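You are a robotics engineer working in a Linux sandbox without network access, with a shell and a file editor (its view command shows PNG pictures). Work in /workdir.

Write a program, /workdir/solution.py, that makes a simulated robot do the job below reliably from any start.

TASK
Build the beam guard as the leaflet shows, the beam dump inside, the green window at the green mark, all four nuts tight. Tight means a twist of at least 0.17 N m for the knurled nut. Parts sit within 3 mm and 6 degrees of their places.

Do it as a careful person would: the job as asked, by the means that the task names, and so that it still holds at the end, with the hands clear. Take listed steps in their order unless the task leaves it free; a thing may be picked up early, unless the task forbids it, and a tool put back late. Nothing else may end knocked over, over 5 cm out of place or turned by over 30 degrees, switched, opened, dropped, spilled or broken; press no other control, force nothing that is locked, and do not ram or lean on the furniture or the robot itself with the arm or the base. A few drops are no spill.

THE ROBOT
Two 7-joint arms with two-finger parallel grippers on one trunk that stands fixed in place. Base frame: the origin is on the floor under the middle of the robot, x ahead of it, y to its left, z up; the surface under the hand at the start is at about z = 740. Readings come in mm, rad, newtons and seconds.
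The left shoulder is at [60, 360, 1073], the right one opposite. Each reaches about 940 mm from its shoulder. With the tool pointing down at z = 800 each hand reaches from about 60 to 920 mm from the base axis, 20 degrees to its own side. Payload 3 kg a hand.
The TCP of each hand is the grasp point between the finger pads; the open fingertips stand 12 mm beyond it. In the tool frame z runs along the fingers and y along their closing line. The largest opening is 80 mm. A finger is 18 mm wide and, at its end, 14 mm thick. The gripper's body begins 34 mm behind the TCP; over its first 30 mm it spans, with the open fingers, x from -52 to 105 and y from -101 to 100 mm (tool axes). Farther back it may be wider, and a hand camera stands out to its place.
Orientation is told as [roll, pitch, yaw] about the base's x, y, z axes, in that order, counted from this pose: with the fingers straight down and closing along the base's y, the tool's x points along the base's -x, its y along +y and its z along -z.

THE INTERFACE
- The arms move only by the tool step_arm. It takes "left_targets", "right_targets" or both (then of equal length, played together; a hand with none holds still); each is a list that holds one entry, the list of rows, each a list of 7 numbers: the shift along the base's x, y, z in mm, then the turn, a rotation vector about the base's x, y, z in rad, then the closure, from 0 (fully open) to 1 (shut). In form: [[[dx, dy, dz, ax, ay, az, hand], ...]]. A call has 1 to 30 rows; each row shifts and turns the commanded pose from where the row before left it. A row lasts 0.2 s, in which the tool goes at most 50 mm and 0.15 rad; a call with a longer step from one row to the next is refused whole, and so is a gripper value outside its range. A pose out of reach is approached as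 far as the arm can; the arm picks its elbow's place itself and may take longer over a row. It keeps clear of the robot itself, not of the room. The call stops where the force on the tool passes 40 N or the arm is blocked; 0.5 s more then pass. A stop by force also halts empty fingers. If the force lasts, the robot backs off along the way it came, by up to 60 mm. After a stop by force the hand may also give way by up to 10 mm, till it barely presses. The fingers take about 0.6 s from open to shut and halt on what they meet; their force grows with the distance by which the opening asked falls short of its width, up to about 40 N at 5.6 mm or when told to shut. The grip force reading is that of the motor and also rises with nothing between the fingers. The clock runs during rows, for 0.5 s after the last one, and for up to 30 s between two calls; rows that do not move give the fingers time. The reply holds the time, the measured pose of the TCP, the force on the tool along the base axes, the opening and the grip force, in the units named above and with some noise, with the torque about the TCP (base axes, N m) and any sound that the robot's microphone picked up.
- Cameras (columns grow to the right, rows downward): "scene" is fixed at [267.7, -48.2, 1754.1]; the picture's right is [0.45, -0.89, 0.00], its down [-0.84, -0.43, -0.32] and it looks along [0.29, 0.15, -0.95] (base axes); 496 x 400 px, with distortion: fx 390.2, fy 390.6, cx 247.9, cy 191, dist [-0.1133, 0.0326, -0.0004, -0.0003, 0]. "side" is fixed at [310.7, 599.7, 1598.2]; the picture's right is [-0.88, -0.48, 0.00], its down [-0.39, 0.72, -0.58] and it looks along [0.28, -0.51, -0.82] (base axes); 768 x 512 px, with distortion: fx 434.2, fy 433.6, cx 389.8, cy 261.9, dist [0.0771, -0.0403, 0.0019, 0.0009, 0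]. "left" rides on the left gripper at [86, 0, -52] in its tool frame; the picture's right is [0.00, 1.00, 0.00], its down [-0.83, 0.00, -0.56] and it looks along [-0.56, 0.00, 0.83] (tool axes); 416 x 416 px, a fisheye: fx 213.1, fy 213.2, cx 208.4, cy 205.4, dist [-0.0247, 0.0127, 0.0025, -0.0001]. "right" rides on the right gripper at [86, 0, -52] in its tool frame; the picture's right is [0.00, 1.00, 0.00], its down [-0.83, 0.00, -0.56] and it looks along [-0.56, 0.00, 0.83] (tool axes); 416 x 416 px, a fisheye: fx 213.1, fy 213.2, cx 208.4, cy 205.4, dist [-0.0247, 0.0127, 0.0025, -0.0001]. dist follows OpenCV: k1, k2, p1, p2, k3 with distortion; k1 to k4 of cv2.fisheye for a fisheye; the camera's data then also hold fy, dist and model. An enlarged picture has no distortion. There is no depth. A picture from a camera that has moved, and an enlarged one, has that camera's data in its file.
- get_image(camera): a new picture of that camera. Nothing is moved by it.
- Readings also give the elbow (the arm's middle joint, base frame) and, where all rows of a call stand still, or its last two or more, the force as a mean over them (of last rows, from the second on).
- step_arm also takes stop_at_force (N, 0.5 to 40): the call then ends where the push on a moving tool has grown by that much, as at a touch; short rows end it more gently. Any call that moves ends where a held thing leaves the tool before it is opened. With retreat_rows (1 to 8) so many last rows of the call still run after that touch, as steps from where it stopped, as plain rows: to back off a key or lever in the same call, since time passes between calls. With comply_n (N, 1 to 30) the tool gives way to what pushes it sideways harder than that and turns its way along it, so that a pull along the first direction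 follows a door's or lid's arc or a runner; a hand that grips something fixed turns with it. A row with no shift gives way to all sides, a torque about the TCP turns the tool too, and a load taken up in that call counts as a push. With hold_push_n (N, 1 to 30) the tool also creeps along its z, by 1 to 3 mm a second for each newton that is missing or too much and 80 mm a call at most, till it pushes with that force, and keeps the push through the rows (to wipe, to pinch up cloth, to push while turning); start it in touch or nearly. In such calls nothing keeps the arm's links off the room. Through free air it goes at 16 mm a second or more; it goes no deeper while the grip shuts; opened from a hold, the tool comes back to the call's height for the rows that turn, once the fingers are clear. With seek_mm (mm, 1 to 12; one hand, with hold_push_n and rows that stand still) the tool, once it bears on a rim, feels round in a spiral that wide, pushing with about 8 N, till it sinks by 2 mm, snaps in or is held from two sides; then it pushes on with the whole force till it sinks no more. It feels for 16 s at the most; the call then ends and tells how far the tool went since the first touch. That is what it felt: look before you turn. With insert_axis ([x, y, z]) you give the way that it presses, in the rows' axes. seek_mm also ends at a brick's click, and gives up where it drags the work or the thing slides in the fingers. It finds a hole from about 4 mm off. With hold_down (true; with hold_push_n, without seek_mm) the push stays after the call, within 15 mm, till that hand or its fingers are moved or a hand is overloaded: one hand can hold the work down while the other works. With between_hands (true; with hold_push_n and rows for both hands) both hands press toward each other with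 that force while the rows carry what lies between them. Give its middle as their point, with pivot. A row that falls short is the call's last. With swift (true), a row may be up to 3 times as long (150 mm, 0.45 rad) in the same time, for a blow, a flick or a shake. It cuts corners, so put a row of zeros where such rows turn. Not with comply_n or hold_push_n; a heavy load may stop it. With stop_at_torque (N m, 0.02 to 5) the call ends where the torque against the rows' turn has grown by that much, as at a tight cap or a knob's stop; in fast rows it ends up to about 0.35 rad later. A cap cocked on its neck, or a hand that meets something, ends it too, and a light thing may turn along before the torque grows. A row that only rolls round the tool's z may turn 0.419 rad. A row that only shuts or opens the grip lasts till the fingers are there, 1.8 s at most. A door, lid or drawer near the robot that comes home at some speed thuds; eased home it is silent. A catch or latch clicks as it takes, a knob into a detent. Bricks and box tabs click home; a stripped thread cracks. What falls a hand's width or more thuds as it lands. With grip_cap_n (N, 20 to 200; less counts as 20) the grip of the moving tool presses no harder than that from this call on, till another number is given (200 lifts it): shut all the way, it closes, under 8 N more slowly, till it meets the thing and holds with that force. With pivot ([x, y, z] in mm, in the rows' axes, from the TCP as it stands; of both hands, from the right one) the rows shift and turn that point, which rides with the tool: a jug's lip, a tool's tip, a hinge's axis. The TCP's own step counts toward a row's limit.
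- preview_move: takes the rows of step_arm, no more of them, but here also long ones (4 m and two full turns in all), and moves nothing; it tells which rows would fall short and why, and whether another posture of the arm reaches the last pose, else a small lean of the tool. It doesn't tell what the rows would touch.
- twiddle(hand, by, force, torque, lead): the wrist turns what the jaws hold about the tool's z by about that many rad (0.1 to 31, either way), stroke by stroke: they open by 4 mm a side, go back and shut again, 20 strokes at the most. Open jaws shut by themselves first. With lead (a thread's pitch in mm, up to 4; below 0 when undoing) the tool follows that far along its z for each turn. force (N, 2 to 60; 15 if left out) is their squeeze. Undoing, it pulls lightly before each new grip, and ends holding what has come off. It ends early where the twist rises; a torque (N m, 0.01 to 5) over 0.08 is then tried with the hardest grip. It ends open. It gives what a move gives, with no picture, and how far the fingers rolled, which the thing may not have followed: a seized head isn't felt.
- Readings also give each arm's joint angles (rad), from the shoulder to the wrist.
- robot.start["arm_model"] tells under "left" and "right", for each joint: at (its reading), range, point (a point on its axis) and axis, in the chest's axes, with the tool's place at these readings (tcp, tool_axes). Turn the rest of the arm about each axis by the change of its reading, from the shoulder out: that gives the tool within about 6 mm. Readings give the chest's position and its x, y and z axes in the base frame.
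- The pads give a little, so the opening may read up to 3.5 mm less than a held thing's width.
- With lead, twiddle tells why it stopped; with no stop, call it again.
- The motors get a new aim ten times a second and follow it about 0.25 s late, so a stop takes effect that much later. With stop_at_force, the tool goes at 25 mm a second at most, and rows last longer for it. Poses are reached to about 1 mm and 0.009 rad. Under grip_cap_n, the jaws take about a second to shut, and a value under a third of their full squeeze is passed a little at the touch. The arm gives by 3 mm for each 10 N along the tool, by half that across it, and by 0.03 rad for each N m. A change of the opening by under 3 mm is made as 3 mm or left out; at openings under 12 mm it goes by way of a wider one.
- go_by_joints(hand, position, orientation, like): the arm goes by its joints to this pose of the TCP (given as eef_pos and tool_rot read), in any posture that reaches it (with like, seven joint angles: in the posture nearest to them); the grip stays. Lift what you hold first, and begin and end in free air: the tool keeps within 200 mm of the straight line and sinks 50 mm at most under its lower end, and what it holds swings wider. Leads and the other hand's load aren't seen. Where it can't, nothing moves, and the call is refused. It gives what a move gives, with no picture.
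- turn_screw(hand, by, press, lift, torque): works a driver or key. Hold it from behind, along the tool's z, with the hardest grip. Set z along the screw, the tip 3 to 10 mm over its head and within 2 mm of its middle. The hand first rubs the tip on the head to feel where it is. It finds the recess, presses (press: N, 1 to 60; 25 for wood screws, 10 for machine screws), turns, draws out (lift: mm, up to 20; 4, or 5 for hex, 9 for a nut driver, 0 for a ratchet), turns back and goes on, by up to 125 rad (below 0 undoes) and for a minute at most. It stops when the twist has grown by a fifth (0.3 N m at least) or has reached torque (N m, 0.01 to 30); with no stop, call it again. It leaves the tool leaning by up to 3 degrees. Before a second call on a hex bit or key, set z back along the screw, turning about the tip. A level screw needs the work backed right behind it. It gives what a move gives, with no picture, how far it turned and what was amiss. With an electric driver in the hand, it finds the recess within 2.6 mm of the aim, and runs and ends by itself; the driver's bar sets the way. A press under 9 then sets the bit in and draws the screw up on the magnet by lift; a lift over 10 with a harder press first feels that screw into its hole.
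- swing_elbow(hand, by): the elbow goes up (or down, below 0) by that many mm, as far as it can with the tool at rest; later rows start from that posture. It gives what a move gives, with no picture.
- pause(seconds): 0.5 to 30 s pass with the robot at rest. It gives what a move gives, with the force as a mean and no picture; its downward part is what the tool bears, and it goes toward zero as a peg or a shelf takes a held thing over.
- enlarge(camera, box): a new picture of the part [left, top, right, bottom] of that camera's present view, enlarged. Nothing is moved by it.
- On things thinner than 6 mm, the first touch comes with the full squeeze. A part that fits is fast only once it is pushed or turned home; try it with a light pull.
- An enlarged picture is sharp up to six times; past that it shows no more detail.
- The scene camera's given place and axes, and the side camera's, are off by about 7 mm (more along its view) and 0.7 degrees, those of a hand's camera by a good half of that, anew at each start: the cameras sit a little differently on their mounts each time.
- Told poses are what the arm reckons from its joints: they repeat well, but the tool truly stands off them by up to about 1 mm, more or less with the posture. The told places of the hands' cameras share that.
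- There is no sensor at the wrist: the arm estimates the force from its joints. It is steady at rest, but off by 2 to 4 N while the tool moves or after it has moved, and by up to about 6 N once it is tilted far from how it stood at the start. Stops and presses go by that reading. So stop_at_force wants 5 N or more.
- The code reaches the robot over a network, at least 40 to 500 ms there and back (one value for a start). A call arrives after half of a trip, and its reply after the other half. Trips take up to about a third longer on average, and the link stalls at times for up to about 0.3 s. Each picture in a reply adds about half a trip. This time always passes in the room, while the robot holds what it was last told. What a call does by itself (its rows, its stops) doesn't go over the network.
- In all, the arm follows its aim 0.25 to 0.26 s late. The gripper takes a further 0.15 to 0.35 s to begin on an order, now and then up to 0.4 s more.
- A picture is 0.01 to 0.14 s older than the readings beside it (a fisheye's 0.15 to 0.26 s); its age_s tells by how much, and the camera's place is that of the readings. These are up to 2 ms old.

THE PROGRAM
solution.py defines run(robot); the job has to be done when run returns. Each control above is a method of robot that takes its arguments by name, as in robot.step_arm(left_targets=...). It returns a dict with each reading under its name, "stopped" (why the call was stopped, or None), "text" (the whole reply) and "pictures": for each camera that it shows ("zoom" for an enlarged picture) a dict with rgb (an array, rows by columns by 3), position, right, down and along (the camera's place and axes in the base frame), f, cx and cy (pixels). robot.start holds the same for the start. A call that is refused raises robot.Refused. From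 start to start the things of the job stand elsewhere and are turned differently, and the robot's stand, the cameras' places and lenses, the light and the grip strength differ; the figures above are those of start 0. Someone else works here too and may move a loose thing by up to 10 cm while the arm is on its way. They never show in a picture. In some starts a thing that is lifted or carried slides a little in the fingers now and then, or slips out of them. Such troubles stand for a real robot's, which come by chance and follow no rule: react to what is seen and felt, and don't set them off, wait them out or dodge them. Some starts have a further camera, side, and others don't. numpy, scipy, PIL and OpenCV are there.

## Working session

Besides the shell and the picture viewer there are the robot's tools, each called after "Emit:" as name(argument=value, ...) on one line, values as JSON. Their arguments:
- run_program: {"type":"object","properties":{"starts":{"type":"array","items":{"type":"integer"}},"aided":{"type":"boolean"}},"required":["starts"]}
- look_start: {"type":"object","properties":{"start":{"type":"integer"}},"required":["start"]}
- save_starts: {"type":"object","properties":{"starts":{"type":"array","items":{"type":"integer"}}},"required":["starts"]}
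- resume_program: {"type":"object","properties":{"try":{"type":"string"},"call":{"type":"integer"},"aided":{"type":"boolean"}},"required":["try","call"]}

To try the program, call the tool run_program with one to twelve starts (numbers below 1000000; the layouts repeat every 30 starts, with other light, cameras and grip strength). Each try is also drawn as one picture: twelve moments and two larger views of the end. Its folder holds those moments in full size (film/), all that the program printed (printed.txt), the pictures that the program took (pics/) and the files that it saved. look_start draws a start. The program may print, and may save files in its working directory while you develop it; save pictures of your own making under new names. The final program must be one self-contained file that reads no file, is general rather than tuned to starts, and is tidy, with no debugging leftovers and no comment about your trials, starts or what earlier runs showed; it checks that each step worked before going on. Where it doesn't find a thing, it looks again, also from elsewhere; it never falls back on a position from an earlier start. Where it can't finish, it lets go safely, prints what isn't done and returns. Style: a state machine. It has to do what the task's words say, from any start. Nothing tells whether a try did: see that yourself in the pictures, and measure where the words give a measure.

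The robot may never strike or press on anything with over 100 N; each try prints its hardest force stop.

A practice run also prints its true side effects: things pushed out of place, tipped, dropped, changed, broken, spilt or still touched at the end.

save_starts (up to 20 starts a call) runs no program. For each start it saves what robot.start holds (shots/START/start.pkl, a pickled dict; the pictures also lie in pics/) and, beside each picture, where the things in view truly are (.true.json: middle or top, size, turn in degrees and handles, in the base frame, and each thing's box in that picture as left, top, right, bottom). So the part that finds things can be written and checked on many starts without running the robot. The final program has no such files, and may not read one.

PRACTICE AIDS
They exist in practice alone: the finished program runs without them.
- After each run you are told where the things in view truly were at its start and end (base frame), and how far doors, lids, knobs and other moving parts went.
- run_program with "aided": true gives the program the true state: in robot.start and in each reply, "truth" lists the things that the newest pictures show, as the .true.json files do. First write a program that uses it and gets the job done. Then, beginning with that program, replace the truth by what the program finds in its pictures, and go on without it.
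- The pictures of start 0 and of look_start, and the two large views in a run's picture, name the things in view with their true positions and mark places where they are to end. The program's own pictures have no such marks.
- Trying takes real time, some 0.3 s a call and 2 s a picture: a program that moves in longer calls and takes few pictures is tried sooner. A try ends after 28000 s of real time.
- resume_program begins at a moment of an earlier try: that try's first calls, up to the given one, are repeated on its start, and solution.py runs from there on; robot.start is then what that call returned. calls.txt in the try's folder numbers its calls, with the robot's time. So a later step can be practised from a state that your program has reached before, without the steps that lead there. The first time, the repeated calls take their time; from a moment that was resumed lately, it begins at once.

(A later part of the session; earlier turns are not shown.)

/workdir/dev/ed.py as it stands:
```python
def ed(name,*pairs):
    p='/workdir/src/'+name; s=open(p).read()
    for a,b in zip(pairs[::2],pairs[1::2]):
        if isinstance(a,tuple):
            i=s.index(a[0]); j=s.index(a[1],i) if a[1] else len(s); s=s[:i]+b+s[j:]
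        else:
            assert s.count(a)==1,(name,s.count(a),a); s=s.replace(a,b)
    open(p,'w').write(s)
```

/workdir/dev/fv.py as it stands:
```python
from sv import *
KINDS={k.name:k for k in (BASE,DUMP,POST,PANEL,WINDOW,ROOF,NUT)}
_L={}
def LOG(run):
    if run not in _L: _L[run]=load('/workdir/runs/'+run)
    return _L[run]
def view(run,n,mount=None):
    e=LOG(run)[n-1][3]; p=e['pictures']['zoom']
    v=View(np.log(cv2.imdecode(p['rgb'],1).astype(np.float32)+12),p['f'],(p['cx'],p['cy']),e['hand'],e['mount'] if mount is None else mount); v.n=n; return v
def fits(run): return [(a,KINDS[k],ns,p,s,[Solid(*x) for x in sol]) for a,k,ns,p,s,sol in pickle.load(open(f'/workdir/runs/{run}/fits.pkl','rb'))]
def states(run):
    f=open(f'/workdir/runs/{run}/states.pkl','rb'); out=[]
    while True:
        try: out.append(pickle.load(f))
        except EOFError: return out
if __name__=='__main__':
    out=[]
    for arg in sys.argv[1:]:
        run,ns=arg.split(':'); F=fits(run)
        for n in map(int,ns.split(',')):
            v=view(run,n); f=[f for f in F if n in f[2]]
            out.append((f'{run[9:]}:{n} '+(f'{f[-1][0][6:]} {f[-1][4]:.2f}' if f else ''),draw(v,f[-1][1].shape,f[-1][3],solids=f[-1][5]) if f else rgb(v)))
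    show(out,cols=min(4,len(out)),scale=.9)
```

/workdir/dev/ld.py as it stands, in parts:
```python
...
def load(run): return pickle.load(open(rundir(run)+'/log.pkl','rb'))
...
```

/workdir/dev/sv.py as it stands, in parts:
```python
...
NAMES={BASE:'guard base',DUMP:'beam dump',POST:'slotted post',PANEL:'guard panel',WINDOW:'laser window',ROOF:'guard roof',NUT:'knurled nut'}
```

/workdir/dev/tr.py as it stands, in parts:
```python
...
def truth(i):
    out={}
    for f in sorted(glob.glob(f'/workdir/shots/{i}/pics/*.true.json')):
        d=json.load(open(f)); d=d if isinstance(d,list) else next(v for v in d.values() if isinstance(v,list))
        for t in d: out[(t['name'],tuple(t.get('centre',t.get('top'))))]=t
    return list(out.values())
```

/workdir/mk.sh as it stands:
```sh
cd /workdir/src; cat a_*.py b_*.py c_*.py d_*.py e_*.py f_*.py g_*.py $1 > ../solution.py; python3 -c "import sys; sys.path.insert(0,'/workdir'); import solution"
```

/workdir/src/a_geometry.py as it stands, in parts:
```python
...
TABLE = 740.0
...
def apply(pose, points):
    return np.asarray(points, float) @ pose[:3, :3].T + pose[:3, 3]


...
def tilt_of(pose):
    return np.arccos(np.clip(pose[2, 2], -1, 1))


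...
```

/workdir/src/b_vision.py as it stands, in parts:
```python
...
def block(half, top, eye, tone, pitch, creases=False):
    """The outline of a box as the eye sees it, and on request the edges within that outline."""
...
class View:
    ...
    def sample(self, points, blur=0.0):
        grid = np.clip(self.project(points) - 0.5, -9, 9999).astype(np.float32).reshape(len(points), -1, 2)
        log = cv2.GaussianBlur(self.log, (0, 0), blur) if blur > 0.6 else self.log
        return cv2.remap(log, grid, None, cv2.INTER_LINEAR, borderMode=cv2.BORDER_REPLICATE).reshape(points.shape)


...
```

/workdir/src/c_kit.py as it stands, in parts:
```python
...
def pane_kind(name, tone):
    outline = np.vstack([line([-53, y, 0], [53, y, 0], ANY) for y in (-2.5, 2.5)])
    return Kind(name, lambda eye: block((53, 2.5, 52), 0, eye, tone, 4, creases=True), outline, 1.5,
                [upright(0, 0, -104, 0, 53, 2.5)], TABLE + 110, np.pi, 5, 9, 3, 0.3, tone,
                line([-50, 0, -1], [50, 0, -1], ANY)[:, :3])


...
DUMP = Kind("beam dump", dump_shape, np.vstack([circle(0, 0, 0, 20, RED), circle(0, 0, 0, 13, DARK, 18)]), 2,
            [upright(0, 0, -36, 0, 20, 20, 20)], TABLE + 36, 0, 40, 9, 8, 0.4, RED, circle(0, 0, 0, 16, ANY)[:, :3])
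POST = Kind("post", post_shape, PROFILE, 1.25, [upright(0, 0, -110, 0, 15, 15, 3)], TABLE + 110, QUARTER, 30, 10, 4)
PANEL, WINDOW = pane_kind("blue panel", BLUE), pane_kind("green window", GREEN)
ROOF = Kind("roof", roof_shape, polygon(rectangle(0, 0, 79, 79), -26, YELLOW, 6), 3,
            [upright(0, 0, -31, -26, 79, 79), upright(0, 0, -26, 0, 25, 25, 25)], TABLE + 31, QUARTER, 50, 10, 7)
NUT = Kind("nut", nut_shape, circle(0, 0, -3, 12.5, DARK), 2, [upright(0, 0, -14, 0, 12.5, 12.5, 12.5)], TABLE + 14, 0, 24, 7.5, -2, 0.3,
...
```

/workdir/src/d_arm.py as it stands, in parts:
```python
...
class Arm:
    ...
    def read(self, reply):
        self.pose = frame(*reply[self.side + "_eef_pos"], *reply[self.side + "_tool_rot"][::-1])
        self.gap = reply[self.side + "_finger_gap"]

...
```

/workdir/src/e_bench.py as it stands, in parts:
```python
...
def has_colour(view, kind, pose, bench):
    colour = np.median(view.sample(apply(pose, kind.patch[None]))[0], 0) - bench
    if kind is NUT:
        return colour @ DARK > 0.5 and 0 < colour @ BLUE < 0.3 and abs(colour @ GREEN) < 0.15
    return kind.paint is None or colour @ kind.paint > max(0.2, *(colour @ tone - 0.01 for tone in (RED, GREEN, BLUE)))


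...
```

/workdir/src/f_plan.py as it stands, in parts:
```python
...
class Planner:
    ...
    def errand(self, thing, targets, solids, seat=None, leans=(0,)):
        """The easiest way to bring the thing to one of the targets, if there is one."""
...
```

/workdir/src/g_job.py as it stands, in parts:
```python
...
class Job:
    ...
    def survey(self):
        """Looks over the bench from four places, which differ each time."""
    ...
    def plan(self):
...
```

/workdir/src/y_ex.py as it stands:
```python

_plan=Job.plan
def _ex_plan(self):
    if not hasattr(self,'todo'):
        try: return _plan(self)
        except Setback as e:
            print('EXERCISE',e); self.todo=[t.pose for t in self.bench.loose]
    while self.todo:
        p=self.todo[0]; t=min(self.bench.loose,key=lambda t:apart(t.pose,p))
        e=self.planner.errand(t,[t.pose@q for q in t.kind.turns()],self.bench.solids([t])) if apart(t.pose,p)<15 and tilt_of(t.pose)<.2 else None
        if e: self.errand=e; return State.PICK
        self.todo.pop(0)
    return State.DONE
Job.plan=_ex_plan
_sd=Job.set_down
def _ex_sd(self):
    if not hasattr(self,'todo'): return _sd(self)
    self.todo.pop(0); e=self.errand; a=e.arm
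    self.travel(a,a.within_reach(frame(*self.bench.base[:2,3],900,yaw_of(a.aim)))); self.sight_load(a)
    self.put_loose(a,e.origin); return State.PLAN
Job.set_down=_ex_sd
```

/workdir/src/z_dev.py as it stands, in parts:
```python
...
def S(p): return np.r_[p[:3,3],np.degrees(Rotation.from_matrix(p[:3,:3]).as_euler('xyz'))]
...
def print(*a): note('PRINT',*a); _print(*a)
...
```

```bash
cd /workdir/dev && python3 - <<'E'
from ed import ed
ed('c_kit.py',"block((53, 2.5, 52), 0, eye, tone, 4, creases=True)","block((53, 2.3, 52), 0, eye, tone, 4, creases=True)",
"np.pi, 5, 9, 3, 0.3, tone","np.pi, 5, 9, 7, 0.3, tone",
"TABLE + 36, 0, 40, 9, 8, 0.4","TABLE + 36, 0, 40, 9, 12, 0.4",
"QUARTER, 30, 10, 4)","QUARTER, 30, 10, 8)",
"QUARTER, 50, 10, 7)","QUARTER, 50, 10, 10)")
E
sh /workdir/mk.sh "y_ex.py z_dev.py"
```

```text
(no output)
```

Emit:
run_program(starts=[0,1,2,4,5,6,8,9,10,13,14,16])

```text
start 0: the program ran to its end; ended at 56 s after 42 calls; force stops 0; side effects: none; picture: runs/015_start0/film.png
truly, at the start (base frame, mm): guard base middle [590.0, 39.0, 809.0], turned -87.0 degrees; beam dump middle [663.0, 267.0, 758.0], turned -107.0 degrees; guard panel middle [660.0, -135.0, 798.0], turned -90.0 degrees; guard panel middle [534.0, -135.0, 798.0], turned -90.0 degrees; guard panel middle [618.0, -135.0, 798.0], turned -90.0 degrees; laser window middle [576.0, -135.0, 798.0], turned -90.0 degrees; slotted post middle [633.0, -252.0, 795.0], turned -58.0 degrees; slotted post middle [390.0, -141.0, 795.0], turned -40.0 degrees; slotted post middle [455.0, -65.0, 795.0], turned 148.0 degrees; slotted post middle [751.0, 254.0, 795.0], turned -40.0 degrees; guard roof middle [416.0, 331.0, 755.0], turned 18.0 degrees; knurled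 nut middle [337.0, 162.0, 747.0], turned -78.0 degrees; knurled nut middle [445.0, 121.0, 755.0], turned -97.0 degrees; knurled nut middle [363.0, 37.0, 747.0], turned 69.0 degrees; knurled nut middle [368.0, -51.0, 747.0], turned 153.0 degrees; end stop middle [567.0, -330.0, 767.0], turned 0.0 degrees
truly, at the end (base frame, mm): guard base middle [590.0, 39.0, 809.0], turned -87.0 degrees; beam dump middle [663.0, 267.0, 758.0], turned -107.0 degrees; guard panel middle [660.0, -135.0, 798.0], turned -90.0 degrees; guard panel middle [534.0, -135.0, 798.0], turned -90.0 degrees; guard panel middle [618.0, -135.0, 798.0], turned -90.0 degrees; laser window middle [576.0, -135.0, 798.0], turned -90.0 degrees; slotted post middle [633.0, -252.0, 795.0], turned -58.0 degrees; slotted post middle [390.0, -141.0, 795.0], turned -40.0 degrees; slotted post middle [455.0, -65.0, 795.0], turned 148.0 degrees; slotted post middle [751.0, 254.0, 795.0], turned -40.0 degrees; guard roof middle [416.0, 331.0, 755.0], turned 18.0 degrees; knurled nut middle [337.0, 162.0, 747.0], turned -78.0 degrees; knurled nut middle [445.0, 121.0, 755.0], turned -97.0 degrees; knurled nut middle [363.0, 37.0, 747.0], turned 69.0 degrees; knurled nut middle [368.0, -51.0, 747.0], turned 153.0 degrees; nut board middle [443.0, 100.0, 747.0], turned -97.0 degrees
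                      ~~~~~~~~~~~~~~^^^^^^^^^^^^^^^^^^^^^^^^^^^^^^^^^^^^^^^^^^
  File "solution.py", line 762, in sightings
    return [(pose, support) for pose, support in found if support > kind.sure and has_colour(view, kind, pose, tone)]
                                                                                  ~~~~~~~~~~^^^^^^^^^^^^^^^^^^^^^^^^
  File "solution.py", line 673, in has_colour
    colour = np.median(view.sample(apply(pose, kind.patch[None]))[0], 0) - bench
                                               ~~~~~~~~~~^^^^^^
TypeError: 'NoneType' object is not subscriptable

start 1: the program ran to its end; ended at 57 s after 42 calls; force stops 0; side effects: none; picture: runs/015_start1/film.png
truly, at the start (base frame, mm): guard base middle [506.0, -127.0, 809.0], turned -91.0 degrees; beam dump middle [631.0, 82.0, 758.0], turned 163.0 degrees; guard panel middle [632.0, -300.0, 798.0], turned -89.0 degrees; guard panel middle [506.0, -303.0, 798.0], turned -89.0 degrees; guard panel middle [590.0, -301.0, 798.0], turned -89.0 degrees; laser window middle [548.0, -302.0, 798.0], turned -89.0 degrees; slotted post middle [414.0, -382.0, 795.0], turned -10.0 degrees; slotted post middle [477.0, -458.0, 795.0], turned 121.0 degrees; slotted post middle [440.0, -285.0, 795.0], turned 16.0 degrees; slotted post middle [659.0, 4.0, 795.0], turned -173.0 degrees; guard roof middle [427.0, 93.0, 755.0], turned -52.0 degrees; knurled nut middle [381.0, -61.0, 747.0], turned -158.0 degrees; knurled nut middle [316.0, -58.0, 747.0], turned 151.0 degrees; knurled nut middle [288.0, -169.0, 747.0], turned 169.0 degrees; knurled nut middle [361.0, -312.0, 755.0], turned -9.0 degrees; panel rack middle [569.0, -302.0, 753.0], turned -89.0 degrees
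truly, at the end (base frame, mm): guard base middle [506.0, -127.0, 809.0], turned -91.0 degrees; beam dump middle [631.0, 82.0, 758.0], turned 163.0 degrees; guard panel middle [632.0, -300.0, 798.0], turned -89.0 degrees; guard panel middle [506.0, -303.0, 798.0], turned -89.0 degrees; guard panel middle [590.0, -301.0, 798.0], turned -89.0 degrees; laser window middle [548.0, -302.0, 798.0], turned -89.0 degrees; slotted post middle [414.0, -382.0, 795.0], turned -10.0 degrees; slotted post middle [477.0, -458.0, 795.0], turned 121.0 degrees; slotted post middle [440.0, -285.0, 795.0], turned 16.0 degrees; slotted post middle [659.0, 4.0, 795.0], turned -173.0 degrees; guard roof middle [427.0, 93.0, 755.0], turned -52.0 degrees; knurled nut middle [381.0, -61.0, 747.0], turned -158.0 degrees; knurled nut middle [316.0, -58.0, 747.0], turned 151.0 degrees; knurled nut middle [288.0, -169.0, 747.0], turned 169.0 degrees; knurled nut middle [361.0, -312.0, 755.0], turned -9.0 degrees; nut board middle [357.0, -235.0, 747.0], turned -77.0 degrees
                      ~~~~~~~~~~~~~~^^^^^^^^^^^^^^^^^^^^^^^^^^^^^^^^^^^^^^^^^^
  File "solution.py", line 762, in sightings
    return [(pose, support) for pose, support in found if support > kind.sure and has_colour(view, kind, pose, tone)]
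                                                                                  ~~~~~~~~~~^^^^^^^^^^^^^^^^^^^^^^^^
  File "solution.py", line 673, in has_colour
    colour = np.median(view.sample(apply(pose, kind.patch[None]))[0], 0) - bench
                                               ~~~~~~~~~~^^^^^^
TypeError: 'NoneType' object is not subscriptable

start 2: the program ran to its end; ended at 55 s after 42 calls; force stops 0; side effects: none; picture: runs/015_start2/film.png
truly, at the start (base frame, mm): guard base middle [546.0, 67.0, 809.0], turned -86.0 degrees; beam dump middle [596.0, 378.0, 758.0], turned 13.0 degrees; guard panel middle [617.0, -178.0, 798.0], turned -93.0 degrees; guard panel middle [491.0, -172.0, 798.0], turned -93.0 degrees; guard panel middle [575.0, -176.0, 798.0], turned -93.0 degrees; laser window middle [533.0, -174.0, 798.0], turned -93.0 degrees; slotted post middle [340.0, 47.0, 795.0], turned -19.0 degrees; slotted post middle [430.0, -171.0, 795.0], turned -29.0 degrees; slotted post middle [380.0, -51.0, 795.0], turned -3.0 degrees; slotted post middle [663.0, 276.0, 795.0], turned -102.0 degrees; guard roof middle [446.0, 297.0, 755.0], turned 91.0 degrees; knurled nut middle [426.0, 160.0, 751.0], turned -168.0 degrees; knurled nut middle [412.0, 91.0, 755.0], turned -90.0 degrees; knurled nut middle [412.0, 49.0, 755.0], turned -90.0 degrees; knurled nut middle [412.0, 7.0, 755.0], turned -90.0 degrees; panel rack middle [554.0, -175.0, 753.0], turned -93.0 degrees
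truly, at the end (base frame, mm): guard base middle [546.0, 67.0, 809.0], turned -86.0 degrees; beam dump middle [596.0, 378.0, 758.0], turned 13.0 degrees; guard panel middle [617.0, -178.0, 798.0], turned -93.0 degrees; guard panel middle [491.0, -172.0, 798.0], turned -93.0 degrees; guard panel middle [575.0, -176.0, 798.0], turned -93.0 degrees; laser window middle [533.0, -174.0, 798.0], turned -93.0 degrees; slotted post middle [340.0, 47.0, 795.0], turned -19.0 degrees; slotted post middle [430.0, -171.0, 795.0], turned -29.0 degrees; slotted post middle [380.0, -51.0, 795.0], turned -3.0 degrees; slotted post middle [663.0, 276.0, 795.0], turned -102.0 degrees; guard roof middle [446.0, 297.0, 755.0], turned 91.0 degrees; knurled nut middle [426.0, 160.0, 751.0], turned -168.0 degrees; knurled nut middle [412.0, 91.0, 755.0], turned -90.0 degrees; knurled nut middle [412.0, 49.0, 755.0], turned -90.0 degrees; knurled nut middle [412.0, 7.0, 755.0], turned -90.0 degrees; nut board middle [412.0, 70.0, 747.0], turned -90.0 degrees
                      ~~~~~~~~~~~~~~^^^^^^^^^^^^^^^^^^^^^^^^^^^^^^^^^^^^^^^^^^
  File "solution.py", line 762, in sightings
    return [(pose, support) for pose, support in found if support > kind.sure and has_colour(view, kind, pose, tone)]
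                                                                                  ~~~~~~~~~~^^^^^^^^^^^^^^^^^^^^^^^^
  File "solution.py", line 673, in has_colour
    colour = np.median(view.sample(apply(pose, kind.patch[None]))[0], 0) - bench
                                               ~~~~~~~~~~^^^^^^
TypeError: 'NoneType' object is not subscriptable

start 4: the program ran to its end; ended at 67 s after 42 calls; force stops 0; side effects: none; picture: runs/015_start4/film.png
truly, at the start (base frame, mm): guard base middle [693.0, -34.0, 809.0], turned -68.0 degrees; beam dump middle [785.0, 123.0, 758.0], turned -101.0 degrees; guard panel middle [744.0, -241.0, 798.0], turned -92.0 degrees; guard panel middle [618.0, -238.0, 798.0], turned -92.0 degrees; guard panel middle [702.0, -240.0, 798.0], turned -92.0 degrees; laser window middle [660.0, -239.0, 798.0], turned -92.0 degrees; slotted post middle [457.0, -203.0, 795.0], turned -59.0 degrees; slotted post middle [518.0, -369.0, 795.0], turned 105.0 degrees; slotted post middle [731.0, -355.0, 795.0], turned 51.0 degrees; slotted post middle [759.0, 196.0, 795.0], turned 172.0 degrees; guard roof middle [583.0, 204.0, 755.0], turned -118.0 degrees; knurled nut middle [426.0, 140.0, 747.0], turned 123.0 degrees; knurled nut middle [462.0, 22.0, 747.0], turned 174.0 degrees; knurled nut middle [450.0, -62.0, 747.0], turned 124.0 degrees; knurled nut middle [543.0, -197.0, 747.0], turned -41.0 degrees; end stop middle [667.0, -430.0, 767.0], turned 0.0 degrees
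truly, at the end (base frame, mm): guard base middle [693.0, -34.0, 809.0], turned -68.0 degrees; beam dump middle [785.0, 123.0, 758.0], turned -101.0 degrees; guard panel middle [744.0, -241.0, 798.0], turned -92.0 degrees; guard panel middle [618.0, -238.0, 798.0], turned -92.0 degrees; guard panel middle [702.0, -240.0, 798.0], turned -92.0 degrees; laser window middle [660.0, -239.0, 798.0], turned -92.0 degrees; slotted post middle [457.0, -203.0, 795.0], turned -59.0 degrees; slotted post middle [518.0, -369.0, 795.0], turned 105.0 degrees; slotted post middle [731.0, -355.0, 795.0], turned 51.0 degrees; slotted post middle [759.0, 196.0, 795.0], turned 172.0 degrees; guard roof middle [583.0, 204.0, 755.0], turned -118.0 degrees; knurled nut middle [426.0, 140.0, 747.0], turned 123.0 degrees; knurled nut middle [462.0, 22.0, 747.0], turned 174.0 degrees; knurled nut middle [450.0, -62.0, 747.0], turned 124.0 degrees; knurled nut middle [543.0, -197.0, 747.0], turned -41.0 degrees; nut board middle [512.0, -30.0, 747.0], turned -90.0 degrees
                      ~~~~~~~~~~~~~~^^^^^^^^^^^^^^^^^^^^^^^^^^^^^^^^^^^^^^^^^^
  File "solution.py", line 762, in sightings
    return [(pose, support) for pose, support in found if support > kind.sure and has_colour(view, kind, pose, tone)]
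                                                                                  ~~~~~~~~~~^^^^^^^^^^^^^^^^^^^^^^^^
  File "solution.py", line 673, in has_colour
    colour = np.median(view.sample(apply(pose, kind.patch[None]))[0], 0) - bench
                                               ~~~~~~~~~~^^^^^^
TypeError: 'NoneType' object is not subscriptable

start 5: the program ran to its end; ended at 62 s after 42 calls; force stops 0; side effects: none; picture: runs/015_start5/film.png
truly, at the start (base frame, mm): guard base middle [616.0, -64.0, 809.0], turned -93.0 degrees; beam dump middle [701.0, 108.0, 758.0], turned 129.0 degrees; guard panel middle [702.0, -280.0, 798.0], turned -102.0 degrees; guard panel middle [578.0, -254.0, 798.0], turned -102.0 degrees; guard panel middle [661.0, -272.0, 798.0], turned -102.0 degrees; laser window middle [619.0, -263.0, 798.0], turned -102.0 degrees; slotted post middle [502.0, -412.0, 795.0], turned -85.0 degrees; slotted post middle [796.0, -371.0, 795.0], turned -75.0 degrees; slotted post middle [443.0, -293.0, 795.0], turned 157.0 degrees; slotted post middle [704.0, 189.0, 795.0], turned -120.0 degrees; guard roof middle [548.0, 159.0, 755.0], turned 86.0 degrees; knurled nut middle [461.0, 20.0, 755.0], turned 107.0 degrees; knurled nut middle [381.0, -181.0, 747.0], turned 52.0 degrees; knurled nut middle [440.0, -50.0, 755.0], turned 38.0 degrees; knurled nut middle [473.0, -165.0, 747.0], turned -69.0 degrees; end stop middle [617.0, -480.0, 767.0], turned 0.0 degrees
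truly, at the end (base frame, mm): guard base middle [616.0, -64.0, 809.0], turned -93.0 degrees; beam dump middle [701.0, 108.0, 758.0], turned 129.0 degrees; guard panel middle [702.0, -280.0, 798.0], turned -102.0 degrees; guard panel middle [578.0, -254.0, 798.0], turned -102.0 degrees; guard panel middle [661.0, -272.0, 798.0], turned -102.0 degrees; laser window middle [619.0, -263.0, 798.0], turned -102.0 degrees; slotted post middle [502.0, -412.0, 795.0], turned -85.0 degrees; slotted post middle [796.0, -371.0, 795.0], turned -75.0 degrees; slotted post middle [443.0, -293.0, 795.0], turned 157.0 degrees; slotted post middle [704.0, 189.0, 795.0], turned -120.0 degrees; guard roof middle [548.0, 159.0, 755.0], turned 86.0 degrees; knurled nut middle [461.0, 20.0, 755.0], turned 107.0 degrees; knurled nut middle [381.0, -181.0, 747.0], turned 52.0 degrees; knurled nut middle [440.0, -50.0, 755.0], turned 38.0 degrees; knurled nut middle [473.0, -165.0, 747.0], turned -69.0 degrees; nut board middle [455.0, -28.0, 747.0], turned -79.0 degrees
                      ~~~~~~~~~~~~~~^^^^^^^^^^^^^^^^^^^^^^^^^^^^^^^^^^^^^^^^^^
  File "solution.py", line 762, in sightings
    return [(pose, support) for pose, support in found if support > kind.sure and has_colour(view, kind, pose, tone)]
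                                                                                  ~~~~~~~~~~^^^^^^^^^^^^^^^^^^^^^^^^
  File "solution.py", line 673, in has_colour
    colour = np.median(view.sample(apply(pose, kind.patch[None]))[0], 0) - bench
                                               ~~~~~~~~~~^^^^^^
TypeError: 'NoneType' object is not subscriptable

start 6: the program ran to its end; ended at 69 s after 42 calls; force stops 0; side effects: none; picture: runs/015_start6/film.png
truly, at the start (base frame, mm): guard base middle [615.0, 62.0, 809.0], turned 9.0 degrees; beam dump middle [616.0, 215.0, 758.0], turned -137.0 degrees; guard panel middle [696.0, -145.0, 798.0], turned -99.0 degrees; guard panel middle [571.0, -127.0, 798.0], turned -99.0 degrees; guard panel middle [654.0, -139.0, 798.0], turned -99.0 degrees; laser window middle [613.0, -133.0, 798.0], turned -99.0 degrees; slotted post middle [595.0, -258.0, 795.0], turned -123.0 degrees; slotted post middle [433.0, -142.0, 795.0], turned 0.0 degrees; slotted post middle [397.0, -57.0, 795.0], turned 75.0 degrees; slotted post middle [716.0, 230.0, 795.0], turned 54.0 degrees; guard roof middle [463.0, 367.0, 755.0], turned 104.0 degrees; knurled nut middle [434.0, 187.0, 747.0], turned -91.0 degrees; knurled nut middle [470.0, 8.0, 755.0], turned -98.0 degrees; knurled nut middle [433.0, 104.0, 747.0], turned 25.0 degrees; knurled nut middle [458.0, -75.0, 755.0], turned -98.0 degrees; end stop middle [617.0, -330.0, 767.0], turned 0.0 degrees
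truly, at the end (base frame, mm): guard base middle [615.0, 62.0, 809.0], turned 9.0 degrees; beam dump middle [616.0, 215.0, 758.0], turned -137.0 degrees; guard panel middle [696.0, -145.0, 798.0], turned -99.0 degrees; guard panel middle [571.0, -127.0, 798.0], turned -99.0 degrees; guard panel middle [654.0, -139.0, 798.0], turned -99.0 degrees; laser window middle [613.0, -133.0, 798.0], turned -99.0 degrees; slotted post middle [595.0, -258.0, 795.0], turned -123.0 degrees; slotted post middle [433.0, -142.0, 795.0], turned 0.0 degrees; slotted post middle [397.0, -57.0, 795.0], turned 75.0 degrees; slotted post middle [716.0, 230.0, 795.0], turned 54.0 degrees; guard roof middle [463.0, 367.0, 755.0], turned 104.0 degrees; knurled nut middle [434.0, 187.0, 747.0], turned -91.0 degrees; knurled nut middle [470.0, 8.0, 755.0], turned -98.0 degrees; knurled nut middle [433.0, 104.0, 747.0], turned 25.0 degrees; knurled nut middle [458.0, -75.0, 755.0], turned -98.0 degrees; nut board middle [467.0, -13.0, 747.0], turned -98.0 degrees
                      ~~~~~~~~~~~~~~^^^^^^^^^^^^^^^^^^^^^^^^^^^^^^^^^^^^^^^^^^
  File "solution.py", line 762, in sightings
    return [(pose, support) for pose, support in found if support > kind.sure and has_colour(view, kind, pose, tone)]
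                                                                                  ~~~~~~~~~~^^^^^^^^^^^^^^^^^^^^^^^^
  File "solution.py", line 673, in has_colour
    colour = np.median(view.sample(apply(pose, kind.patch[None]))[0], 0) - bench
                                               ~~~~~~~~~~^^^^^^
TypeError: 'NoneType' object is not subscriptable

start 8: the program ran to its end; ended at 73 s after 42 calls; force stops 0; side effects: none; picture: runs/015_start8/film.png
truly, at the start (base frame, mm): guard base middle [653.0, 9.0, 809.0], turned 15.0 degrees; beam dump middle [670.0, 167.0, 758.0], turned -116.0 degrees; guard panel middle [720.0, -211.0, 798.0], turned -88.0 degrees; guard panel middle [595.0, -216.0, 798.0], turned -88.0 degrees; guard panel middle [679.0, -213.0, 798.0], turned -88.0 degrees; laser window middle [637.0, -214.0, 798.0], turned -88.0 degrees; slotted post middle [402.0, 174.0, 795.0], turned -147.0 degrees; slotted post middle [530.0, -185.0, 795.0], turned -19.0 degrees; slotted post middle [450.0, -192.0, 795.0], turned 5.0 degrees; slotted post middle [742.0, 287.0, 795.0], turned -56.0 degrees; guard roof middle [483.0, 335.0, 755.0], turned -76.0 degrees; knurled nut middle [483.0, 183.0, 747.0], turned -2.0 degrees; knurled nut middle [382.0, 44.0, 747.0], turned -77.0 degrees; knurled nut middle [512.0, -50.0, 747.0], turned 76.0 degrees; knurled nut middle [401.0, -79.0, 747.0], turned -23.0 degrees; panel rack middle [658.0, -214.0, 753.0], turned -88.0 degrees
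truly, at the end (base frame, mm): guard base middle [653.0, 9.0, 809.0], turned 15.0 degrees; beam dump middle [670.0, 167.0, 758.0], turned -116.0 degrees; guard panel middle [720.0, -211.0, 798.0], turned -88.0 degrees; guard panel middle [595.0, -216.0, 798.0], turned -88.0 degrees; guard panel middle [679.0, -213.0, 798.0], turned -88.0 degrees; laser window middle [637.0, -214.0, 798.0], turned -88.0 degrees; slotted post middle [402.0, 174.0, 795.0], turned -147.0 degrees; slotted post middle [530.0, -185.0, 795.0], turned -19.0 degrees; slotted post middle [450.0, -192.0, 795.0], turned 5.0 degrees; slotted post middle [742.0, 287.0, 795.0], turned -56.0 degrees; guard roof middle [483.0, 335.0, 755.0], turned -76.0 degrees; knurled nut middle [483.0, 183.0, 747.0], turned -2.0 degrees; knurled nut middle [382.0, 44.0, 747.0], turned -77.0 degrees; knurled nut middle [512.0, -50.0, 747.0], turned 76.0 degrees; knurled nut middle [401.0, -79.0, 747.0], turned -23.0 degrees; nut board middle [462.0, 20.0, 747.0], turned -90.0 degrees
                      ~~~~~~~~~~~~~~^^^^^^^^^^^^^^^^^^^^^^^^^^^^^^^^^^^^^^^^^^
  File "solution.py", line 762, in sightings
    return [(pose, support) for pose, support in found if support > kind.sure and has_colour(view, kind, pose, tone)]
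                                                                                  ~~~~~~~~~~^^^^^^^^^^^^^^^^^^^^^^^^
  File "solution.py", line 673, in has_colour
    colour = np.median(view.sample(apply(pose, kind.patch[None]))[0], 0) - bench
                                               ~~~~~~~~~~^^^^^^
TypeError: 'NoneType' object is not subscriptable

start 9: the program ran to its end; ended at 73 s after 42 calls; force stops 0; side effects: none; picture: runs/015_start9/film.png
truly, at the start (base frame, mm): guard base middle [523.0, 103.0, 809.0], turned -88.0 degrees; beam dump middle [622.0, 293.0, 758.0], turned 160.0 degrees; guard panel middle [554.0, -107.0, 798.0], turned -70.0 degrees; guard panel middle [436.0, -151.0, 798.0], turned -70.0 degrees; guard panel middle [514.0, -122.0, 798.0], turned -70.0 degrees; laser window middle [475.0, -136.0, 798.0], turned -70.0 degrees; slotted post middle [340.0, -116.0, 795.0], turned -103.0 degrees; slotted post middle [654.0, -22.0, 795.0], turned -169.0 degrees; slotted post middle [704.0, -218.0, 795.0], turned 67.0 degrees; slotted post middle [729.0, 337.0, 795.0], turned 9.0 degrees; guard roof middle [455.0, 332.0, 755.0], turned 9.0 degrees; knurled nut middle [304.0, 32.0, 747.0], turned -92.0 degrees; knurled nut middle [363.0, 133.0, 750.0], turned 3.0 degrees; knurled nut middle [390.0, 13.0, 755.0], turned 33.0 degrees; knurled nut middle [337.0, -55.0, 747.0], turned 110.0 degrees; guard leaflet middle [825.0, 45.0, 873.0], turned -93.0 degrees
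truly, at the end (base frame, mm): guard base middle [523.0, 103.0, 809.0], turned -88.0 degrees; beam dump middle [622.0, 293.0, 758.0], turned 160.0 degrees; guard panel middle [554.0, -107.0, 798.0], turned -70.0 degrees; guard panel middle [436.0, -151.0, 798.0], turned -70.0 degrees; guard panel middle [514.0, -122.0, 798.0], turned -70.0 degrees; laser window middle [475.0, -136.0, 798.0], turned -70.0 degrees; slotted post middle [340.0, -116.0, 795.0], turned -103.0 degrees; slotted post middle [654.0, -22.0, 795.0], turned -169.0 degrees; slotted post middle [704.0, -218.0, 795.0], turned 67.0 degrees; slotted post middle [729.0, 337.0, 795.0], turned 9.0 degrees; guard roof middle [455.0, 332.0, 755.0], turned 9.0 degrees; knurled nut middle [304.0, 32.0, 747.0], turned -92.0 degrees; knurled nut middle [363.0, 133.0, 750.0], turned 3.0 degrees; knurled nut middle [390.0, 13.0, 755.0], turned 33.0 degrees; knurled nut middle [337.0, -55.0, 747.0], turned 110.0 degrees; nut board middle [386.0, 88.0, 747.0], turned -96.0 degrees
                      ~~~~~~~~~~~~~~^^^^^^^^^^^^^^^^^^^^^^^^^^^^^^^^^^^^^^^^^^
  File "solution.py", line 762, in sightings
    return [(pose, support) for pose, support in found if support > kind.sure and has_colour(view, kind, pose, tone)]
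                                                                                  ~~~~~~~~~~^^^^^^^^^^^^^^^^^^^^^^^^
  File "solution.py", line 673, in has_colour
    colour = np.median(view.sample(apply(pose, kind.patch[None]))[0], 0) - bench
                                               ~~~~~~~~~~^^^^^^
TypeError: 'NoneType' object is not subscriptable

start 10: the program ran to its end; ended at 63 s after 42 calls; force stops 0; side effects: none; picture: runs/015_start10/film.png
truly, at the start (base frame, mm): guard base middle [652.0, 0.0, 809.0], turned -171.0 degrees; beam dump middle [743.0, 232.0, 758.0], turned 20.0 degrees; guard panel middle [722.0, -208.0, 798.0], turned -78.0 degrees; guard panel middle [599.0, -234.0, 798.0], turned -78.0 degrees; guard panel middle [681.0, -217.0, 798.0], turned -78.0 degrees; laser window middle [640.0, -225.0, 798.0], turned -78.0 degrees; slotted post middle [387.0, -155.0, 795.0], turned -67.0 degrees; slotted post middle [505.0, -240.0, 795.0], turned 46.0 degrees; slotted post middle [441.0, -238.0, 795.0], turned 130.0 degrees; slotted post middle [663.0, 246.0, 795.0], turned -162.0 degrees; guard roof middle [501.0, 269.0, 755.0], turned 27.0 degrees; knurled nut middle [500.0, 48.0, 747.0], turned -56.0 degrees; knurled nut middle [515.0, 105.0, 747.0], turned -179.0 degrees; knurled nut middle [460.0, -114.0, 747.0], turned -11.0 degrees; knurled nut middle [489.0, -171.0, 747.0], turned 162.0 degrees; end stop middle [617.0, -380.0, 767.0], turned 0.0 degrees
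truly, at the end (base frame, mm): guard base middle [652.0, 0.0, 809.0], turned -171.0 degrees; beam dump middle [743.0, 232.0, 758.0], turned 20.0 degrees; guard panel middle [722.0, -208.0, 798.0], turned -78.0 degrees; guard panel middle [599.0, -234.0, 798.0], turned -78.0 degrees; guard panel middle [681.0, -217.0, 798.0], turned -78.0 degrees; laser window middle [640.0, -225.0, 798.0], turned -78.0 degrees; slotted post middle [387.0, -155.0, 795.0], turned -67.0 degrees; slotted post middle [505.0, -240.0, 795.0], turned 46.0 degrees; slotted post middle [441.0, -238.0, 795.0], turned 130.0 degrees; slotted post middle [663.0, 246.0, 795.0], turned -162.0 degrees; guard roof middle [501.0, 269.0, 755.0], turned 27.0 degrees; knurled nut middle [500.0, 48.0, 747.0], turned -56.0 degrees; knurled nut middle [515.0, 105.0, 747.0], turned -179.0 degrees; knurled nut middle [460.0, -114.0, 747.0], turned -11.0 degrees; knurled nut middle [489.0, -171.0, 747.0], turned 162.0 degrees; nut board middle [462.0, 20.0, 747.0], turned -90.0 degrees
                      ~~~~~~~~~~~~~~^^^^^^^^^^^^^^^^^^^^^^^^^^^^^^^^^^^^^^^^^^
  File "solution.py", line 762, in sightings
    return [(pose, support) for pose, support in found if support > kind.sure and has_colour(view, kind, pose, tone)]
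                                                                                  ~~~~~~~~~~^^^^^^^^^^^^^^^^^^^^^^^^
  File "solution.py", line 673, in has_colour
    colour = np.median(view.sample(apply(pose, kind.patch[None]))[0], 0) - bench
                                               ~~~~~~~~~~^^^^^^
TypeError: 'NoneType' object is not subscriptable

start 13: the program ran to its end; ended at 67 s after 42 calls; force stops 0; side effects: none; picture: runs/015_start13/film.png
truly, at the start (base frame, mm): guard base middle [494.0, 46.0, 809.0], turned -93.0 degrees; beam dump middle [568.0, 238.0, 758.0], turned -145.0 degrees; guard panel middle [633.0, -132.0, 798.0], turned -88.0 degrees; guard panel middle [507.0, -137.0, 798.0], turned -88.0 degrees; guard panel middle [591.0, -133.0, 798.0], turned -88.0 degrees; laser window middle [549.0, -135.0, 798.0], turned -88.0 degrees; slotted post middle [299.0, -178.0, 795.0], turned 162.0 degrees; slotted post middle [386.0, -145.0, 795.0], turned -174.0 degrees; slotted post middle [447.0, -268.0, 795.0], turned 69.0 degrees; slotted post middle [664.0, 89.0, 795.0], turned -76.0 degrees; guard roof middle [419.0, 302.0, 755.0], turned 156.0 degrees; knurled nut middle [292.0, 142.0, 747.0], turned -133.0 degrees; knurled nut middle [283.0, 34.0, 747.0], turned 158.0 degrees; knurled nut middle [357.0, 61.0, 755.0], turned -95.0 degrees; knurled nut middle [380.0, -87.0, 747.0], turned 119.0 degrees; panel rack middle [570.0, -134.0, 753.0], turned -88.0 degrees
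truly, at the end (base frame, mm): guard base middle [494.0, 46.0, 809.0], turned -93.0 degrees; beam dump middle [568.0, 238.0, 758.0], turned -145.0 degrees; guard panel middle [633.0, -132.0, 798.0], turned -88.0 degrees; guard panel middle [507.0, -137.0, 798.0], turned -88.0 degrees; guard panel middle [591.0, -133.0, 798.0], turned -88.0 degrees; laser window middle [549.0, -135.0, 798.0], turned -88.0 degrees; slotted post middle [299.0, -178.0, 795.0], turned 162.0 degrees; slotted post middle [386.0, -145.0, 795.0], turned -174.0 degrees; slotted post middle [447.0, -268.0, 795.0], turned 69.0 degrees; slotted post middle [664.0, 89.0, 795.0], turned -76.0 degrees; guard roof middle [419.0, 302.0, 755.0], turned 156.0 degrees; knurled nut middle [292.0, 142.0, 747.0], turned -133.0 degrees; knurled nut middle [283.0, 34.0, 747.0], turned 158.0 degrees; knurled nut middle [357.0, 61.0, 755.0], turned -95.0 degrees; knurled nut middle [380.0, -87.0, 747.0], turned 119.0 degrees; nut board middle [359.0, 82.0, 747.0], turned -95.0 degrees
                      ~~~~~~~~~~~~~~^^^^^^^^^^^^^^^^^^^^^^^^^^^^^^^^^^^^^^^^^^
  File "solution.py", line 762, in sightings
    return [(pose, support) for pose, support in found if support > kind.sure and has_colour(view, kind, pose, tone)]
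                                                                                  ~~~~~~~~~~^^^^^^^^^^^^^^^^^^^^^^^^
  File "solution.py", line 673, in has_colour
    colour = np.median(view.sample(apply(pose, kind.patch[None]))[0], 0) - bench
                                               ~~~~~~~~~~^^^^^^
TypeError: 'NoneType' object is not subscriptable

start 14: the program ran to its end; ended at 62 s after 42 calls; force stops 0; side effects: none; picture: runs/015_start14/film.png
truly, at the start (base frame, mm): guard base middle [646.0, -52.0, 809.0], turned -83.0 degrees; beam dump middle [722.0, 103.0, 758.0], turned 58.0 degrees; guard panel middle [736.0, -232.0, 798.0], turned -88.0 degrees; guard panel middle [610.0, -235.0, 798.0], turned -88.0 degrees; guard panel middle [694.0, -233.0, 798.0], turned -88.0 degrees; laser window middle [652.0, -234.0, 798.0], turned -88.0 degrees; slotted post middle [526.0, -203.0, 795.0], turned -164.0 degrees; slotted post middle [438.0, -256.0, 795.0], turned 176.0 degrees; slotted post middle [640.0, -340.0, 795.0], turned -124.0 degrees; slotted post middle [741.0, 239.0, 795.0], turned -146.0 degrees; guard roof middle [496.0, 214.0, 755.0], turned 153.0 degrees; knurled nut middle [480.0, 47.0, 755.0], turned -77.0 degrees; knurled nut middle [403.0, -7.0, 747.0], turned 126.0 degrees; knurled nut middle [427.0, -158.0, 747.0], turned -118.0 degrees; knurled nut middle [485.0, -150.0, 747.0], turned -173.0 degrees; panel rack middle [673.0, -234.0, 753.0], turned -88.0 degrees
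truly, at the end (base frame, mm): guard base middle [646.0, -52.0, 809.0], turned -83.0 degrees; beam dump middle [722.0, 103.0, 758.0], turned 58.0 degrees; guard panel middle [736.0, -232.0, 798.0], turned -88.0 degrees; guard panel middle [610.0, -235.0, 798.0], turned -88.0 degrees; guard panel middle [694.0, -233.0, 798.0], turned -88.0 degrees; laser window middle [652.0, -234.0, 798.0], turned -88.0 degrees; slotted post middle [526.0, -203.0, 795.0], turned -164.0 degrees; slotted post middle [438.0, -256.0, 795.0], turned 176.0 degrees; slotted post middle [640.0, -340.0, 795.0], turned -124.0 degrees; slotted post middle [741.0, 239.0, 795.0], turned -146.0 degrees; guard roof middle [496.0, 214.0, 755.0], turned 153.0 degrees; knurled nut middle [480.0, 47.0, 755.0], turned -77.0 degrees; knurled nut middle [403.0, -7.0, 747.0], turned 126.0 degrees; knurled nut middle [427.0, -158.0, 747.0], turned -118.0 degrees; knurled nut middle [485.0, -150.0, 747.0], turned -173.0 degrees; nut board middle [494.0, -14.0, 747.0], turned -77.0 degrees
                      ~~~~~~~~~~~~~~^^^^^^^^^^^^^^^^^^^^^^^^^^^^^^^^^^^^^^^^^^
  File "solution.py", line 762, in sightings
    return [(pose, support) for pose, support in found if support > kind.sure and has_colour(view, kind, pose, tone)]
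                                                                                  ~~~~~~~~~~^^^^^^^^^^^^^^^^^^^^^^^^
  File "solution.py", line 673, in has_colour
    colour = np.median(view.sample(apply(pose, kind.patch[None]))[0], 0) - bench
                                               ~~~~~~~~~~^^^^^^
TypeError: 'NoneType' object is not subscriptable

start 16: the program ran to its end; ended at 62 s after 42 calls; force stops 0; side effects: none; picture: runs/015_start16/film.png
truly, at the start (base frame, mm): guard base middle [550.0, -156.0, 809.0], turned 86.0 degrees; beam dump middle [638.0, -6.0, 758.0], turned -134.0 degrees; guard panel middle [704.0, -345.0, 798.0], turned -92.0 degrees; guard panel middle [578.0, -340.0, 798.0], turned -92.0 degrees; guard panel middle [662.0, -343.0, 798.0], turned -92.0 degrees; laser window middle [620.0, -341.0, 798.0], turned -92.0 degrees; slotted post middle [441.0, -321.0, 795.0], turned -22.0 degrees; slotted post middle [372.0, -375.0, 795.0], turned -150.0 degrees; slotted post middle [498.0, -309.0, 795.0], turned -85.0 degrees; slotted post middle [538.0, -18.0, 795.0], turned -59.0 degrees; guard roof middle [433.0, 139.0, 755.0], turned -46.0 degrees; knurled nut middle [409.0, -33.0, 755.0], turned -91.0 degrees; knurled nut middle [356.0, -177.0, 747.0], turned 105.0 degrees; knurled nut middle [418.0, -239.0, 747.0], turned -71.0 degrees; knurled nut middle [361.0, -325.0, 747.0], turned 99.0 degrees; end stop middle [567.0, -530.0, 767.0], turned 0.0 degrees
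truly, at the end (base frame, mm): guard base middle [550.0, -156.0, 809.0], turned 86.0 degrees; beam dump middle [638.0, -6.0, 758.0], turned -134.0 degrees; guard panel middle [704.0, -345.0, 798.0], turned -92.0 degrees; guard panel middle [578.0, -340.0, 798.0], turned -92.0 degrees; guard panel middle [662.0, -343.0, 798.0], turned -92.0 degrees; laser window middle [620.0, -341.0, 798.0], turned -92.0 degrees; slotted post middle [441.0, -321.0, 795.0], turned -22.0 degrees; slotted post middle [372.0, -375.0, 795.0], turned -150.0 degrees; slotted post middle [498.0, -309.0, 795.0], turned -85.0 degrees; slotted post middle [538.0, -18.0, 795.0], turned -59.0 degrees; guard roof middle [433.0, 139.0, 755.0], turned -46.0 degrees; knurled nut middle [409.0, -33.0, 755.0], turned -91.0 degrees; knurled nut middle [356.0, -177.0, 747.0], turned 105.0 degrees; knurled nut middle [418.0, -239.0, 747.0], turned -71.0 degrees; knurled nut middle [361.0, -325.0, 747.0], turned 99.0 degrees; nut board middle [408.0, -96.0, 747.0], turned -91.0 degrees
                      ~~~~~~~~~~~~~~^^^^^^^^^^^^^^^^^^^^^^^^^^^^^^^^^^^^^^^^^^
  File "solution.py", line 762, in sightings
    return [(pose, support) for pose, support in found if support > kind.sure and has_colour(view, kind, pose, tone)]
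                                                                                  ~~~~~~~~~~^^^^^^^^^^^^^^^^^^^^^^^^
  File "solution.py", line 673, in has_colour
    colour = np.median(view.sample(apply(pose, kind.patch[None]))[0], 0) - bench
                                               ~~~~~~~~~~^^^^^^
TypeError: 'NoneType' object is not subscriptable
```

```bash
cd /workdir/dev && python3 - <<'E'
from ed import ed
ed('e_bench.py',"""    colour = np.median(view.sample(apply(pose, kind.patch[None]))[0], 0) - bench
""","""    if kind.patch is None:
        return True
    colour = np.median(view.sample(apply(pose, kind.patch[None]))[0], 0) - bench
""","return kind.paint is None or colour @ kind.paint","return colour @ kind.paint")
E
cat tr.py; cat > rp.py <<'E'
# replays a run's replies through the present sources
from fv import *
exec(open('/workdir/src/g_job.py').read())
class End(BaseException): pass
class Replay:
    class Refused(Exception): pass
    def __init__(s,run,first=0):
        n=int(run.split('start')[1]); s.start=pickle.load(open(f'/workdir/shots/{n%30}/start.pkl','rb')); s.log=LOG(run); s.n=first
    def __getattr__(s,name):
        def call(**k):
            if s.n>=len(s.log) or s.log[s.n][1]!=name: raise End()
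            e=s.log[s.n][3]; s.n+=1
            return {**e,'pictures':{c:{**p,'rgb':cv2.imdecode(p['rgb'],1)} for c,p in e['pictures'].items()}}
        return call
if __name__=='__main__':
  for run in sys.argv[1:]:
    j=Job(Replay(run)); t=time.time()
    try:
        j.survey(); T=truth(int(run.split('start')[1])%30); t1=time.time()
        out=[]
        for th in j.bench.loose:
            c=apply(th.pose,[0,0,-(th.kind.top-TABLE)/2 if th.kind not in(PANEL,WINDOW) else -52])
            d=min(np.abs(np.array(x['middle'])-c).max() for x in T if x['name']==NAMES[th.kind])
            if d>2.5 or tilt_of(th.pose)>.1: out.append(f'{th.kind.name}{S(th.pose)[[0,1,2,4]].round()} {d:.1f}')
        s=j.plan(); print(run,len(j.bench.loose),out,s.name,j.errand and j.errand.thing.kind.name,f'{t1-t:.0f}s {time.time()-t1:.0f}s',flush=True)
    except End: print(run,'end',j.robot.n)
E
python3 rp.py 015_start0
```

```text
import json,glob,numpy as np
def truth(i):
    out={}
    for f in sorted(glob.glob(f'/workdir/shots/{i}/pics/*.true.json')):
        d=json.load(open(f)); d=d if isinstance(d,list) else next(v for v in d.values() if isinstance(v,list))
        for t in d: out[(t['name'],tuple(t.get('centre',t.get('top'))))]=t
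    return list(out.values())Traceback (most recent call last):
  File "/workdir/dev/rp.py", line 23, in <module>
    d=min(np.abs(np.array(x['middle'])-c).max() for x in T if x['name']==NAMES[th.kind])
  File "/workdir/dev/rp.py", line 23, in <genexpr>
    d=min(np.abs(np.array(x['middle'])-c).max() for x in T if x['name']==NAMES[th.kind])
                          ~^^^^^^^^^^
KeyError: 'middle'
```

```bash
cd /workdir/dev && sed -i "s/np.array(x\['middle'\])/np.array(x.get('centre',x.get('top')))/" rp.py && (OMP_NUM_THREADS=1 python3 rp.py 015_start{0,1,2,4,5,6} > ../tmp/o1.txt 2>&1 & OMP_NUM_THREADS=1 python3 rp.py 015_start{8,9,10,13,14,16} > ../tmp/o2.txt 2>&1; wait; cat ../tmp/o1.txt ../tmp/o2.txt | cut -c1-400)
```

```text
015_start0 14 ['nut[338. 163. 762.  -0.] 8.4'] PICK beam dump 22s 1s
015_start1 14 ['post[ 414. -383.  847.   -0.] 2.6'] PICK nut 22s 1s
015_start2 14 ['blue panel[ 495. -172.  850.   -0.] 3.8', 'nut[427. 166. 755.  54.] 0.5'] PICK nut 22s 1s
015_start4 14 [] PICK beam dump 24s 0s
015_start5 14 [] PICK beam dump 23s 1s
015_start6 14 [] PICK beam dump 22s 1s
015_start8 14 ['roof[484. 337. 767.  -0.] 3.3', 'nut[483. 184. 755.   8.] 1.1'] PICK beam dump 23s 1s
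015_start9 14 [] PICK beam dump 23s 1s
015_start10 14 [] PICK beam dump 21s 1s
015_start13 14 ['blue panel[ 510. -137.  850.    0.] 3.5'] PICK beam dump 24s 1s
015_start14 14 ['nut[ 427. -159.  751.   -0.] 2.9'] PICK beam dump 24s 1s
015_start16 14 ['post[ 498. -312.  851.   -0.] 2.6', 'post[ 442. -324.  848.   -0.] 2.9', 'post[ 371. -378.  849.   -0.] 3.0', 'green window[ 619. -344.  850.    0.] 2.6', 'nut[ 361. -325.  761.   -0.] 6.7', 'nut[ 417. -241.  760.   -0.] 6.0', 'nut[ 356. -179.  761.   -0.] 6.9'] PICK nut 21s 1s
```

```bash
sh /workdir/mk.sh "y_ex.py z_dev.py"
```

```text
(no output)
```

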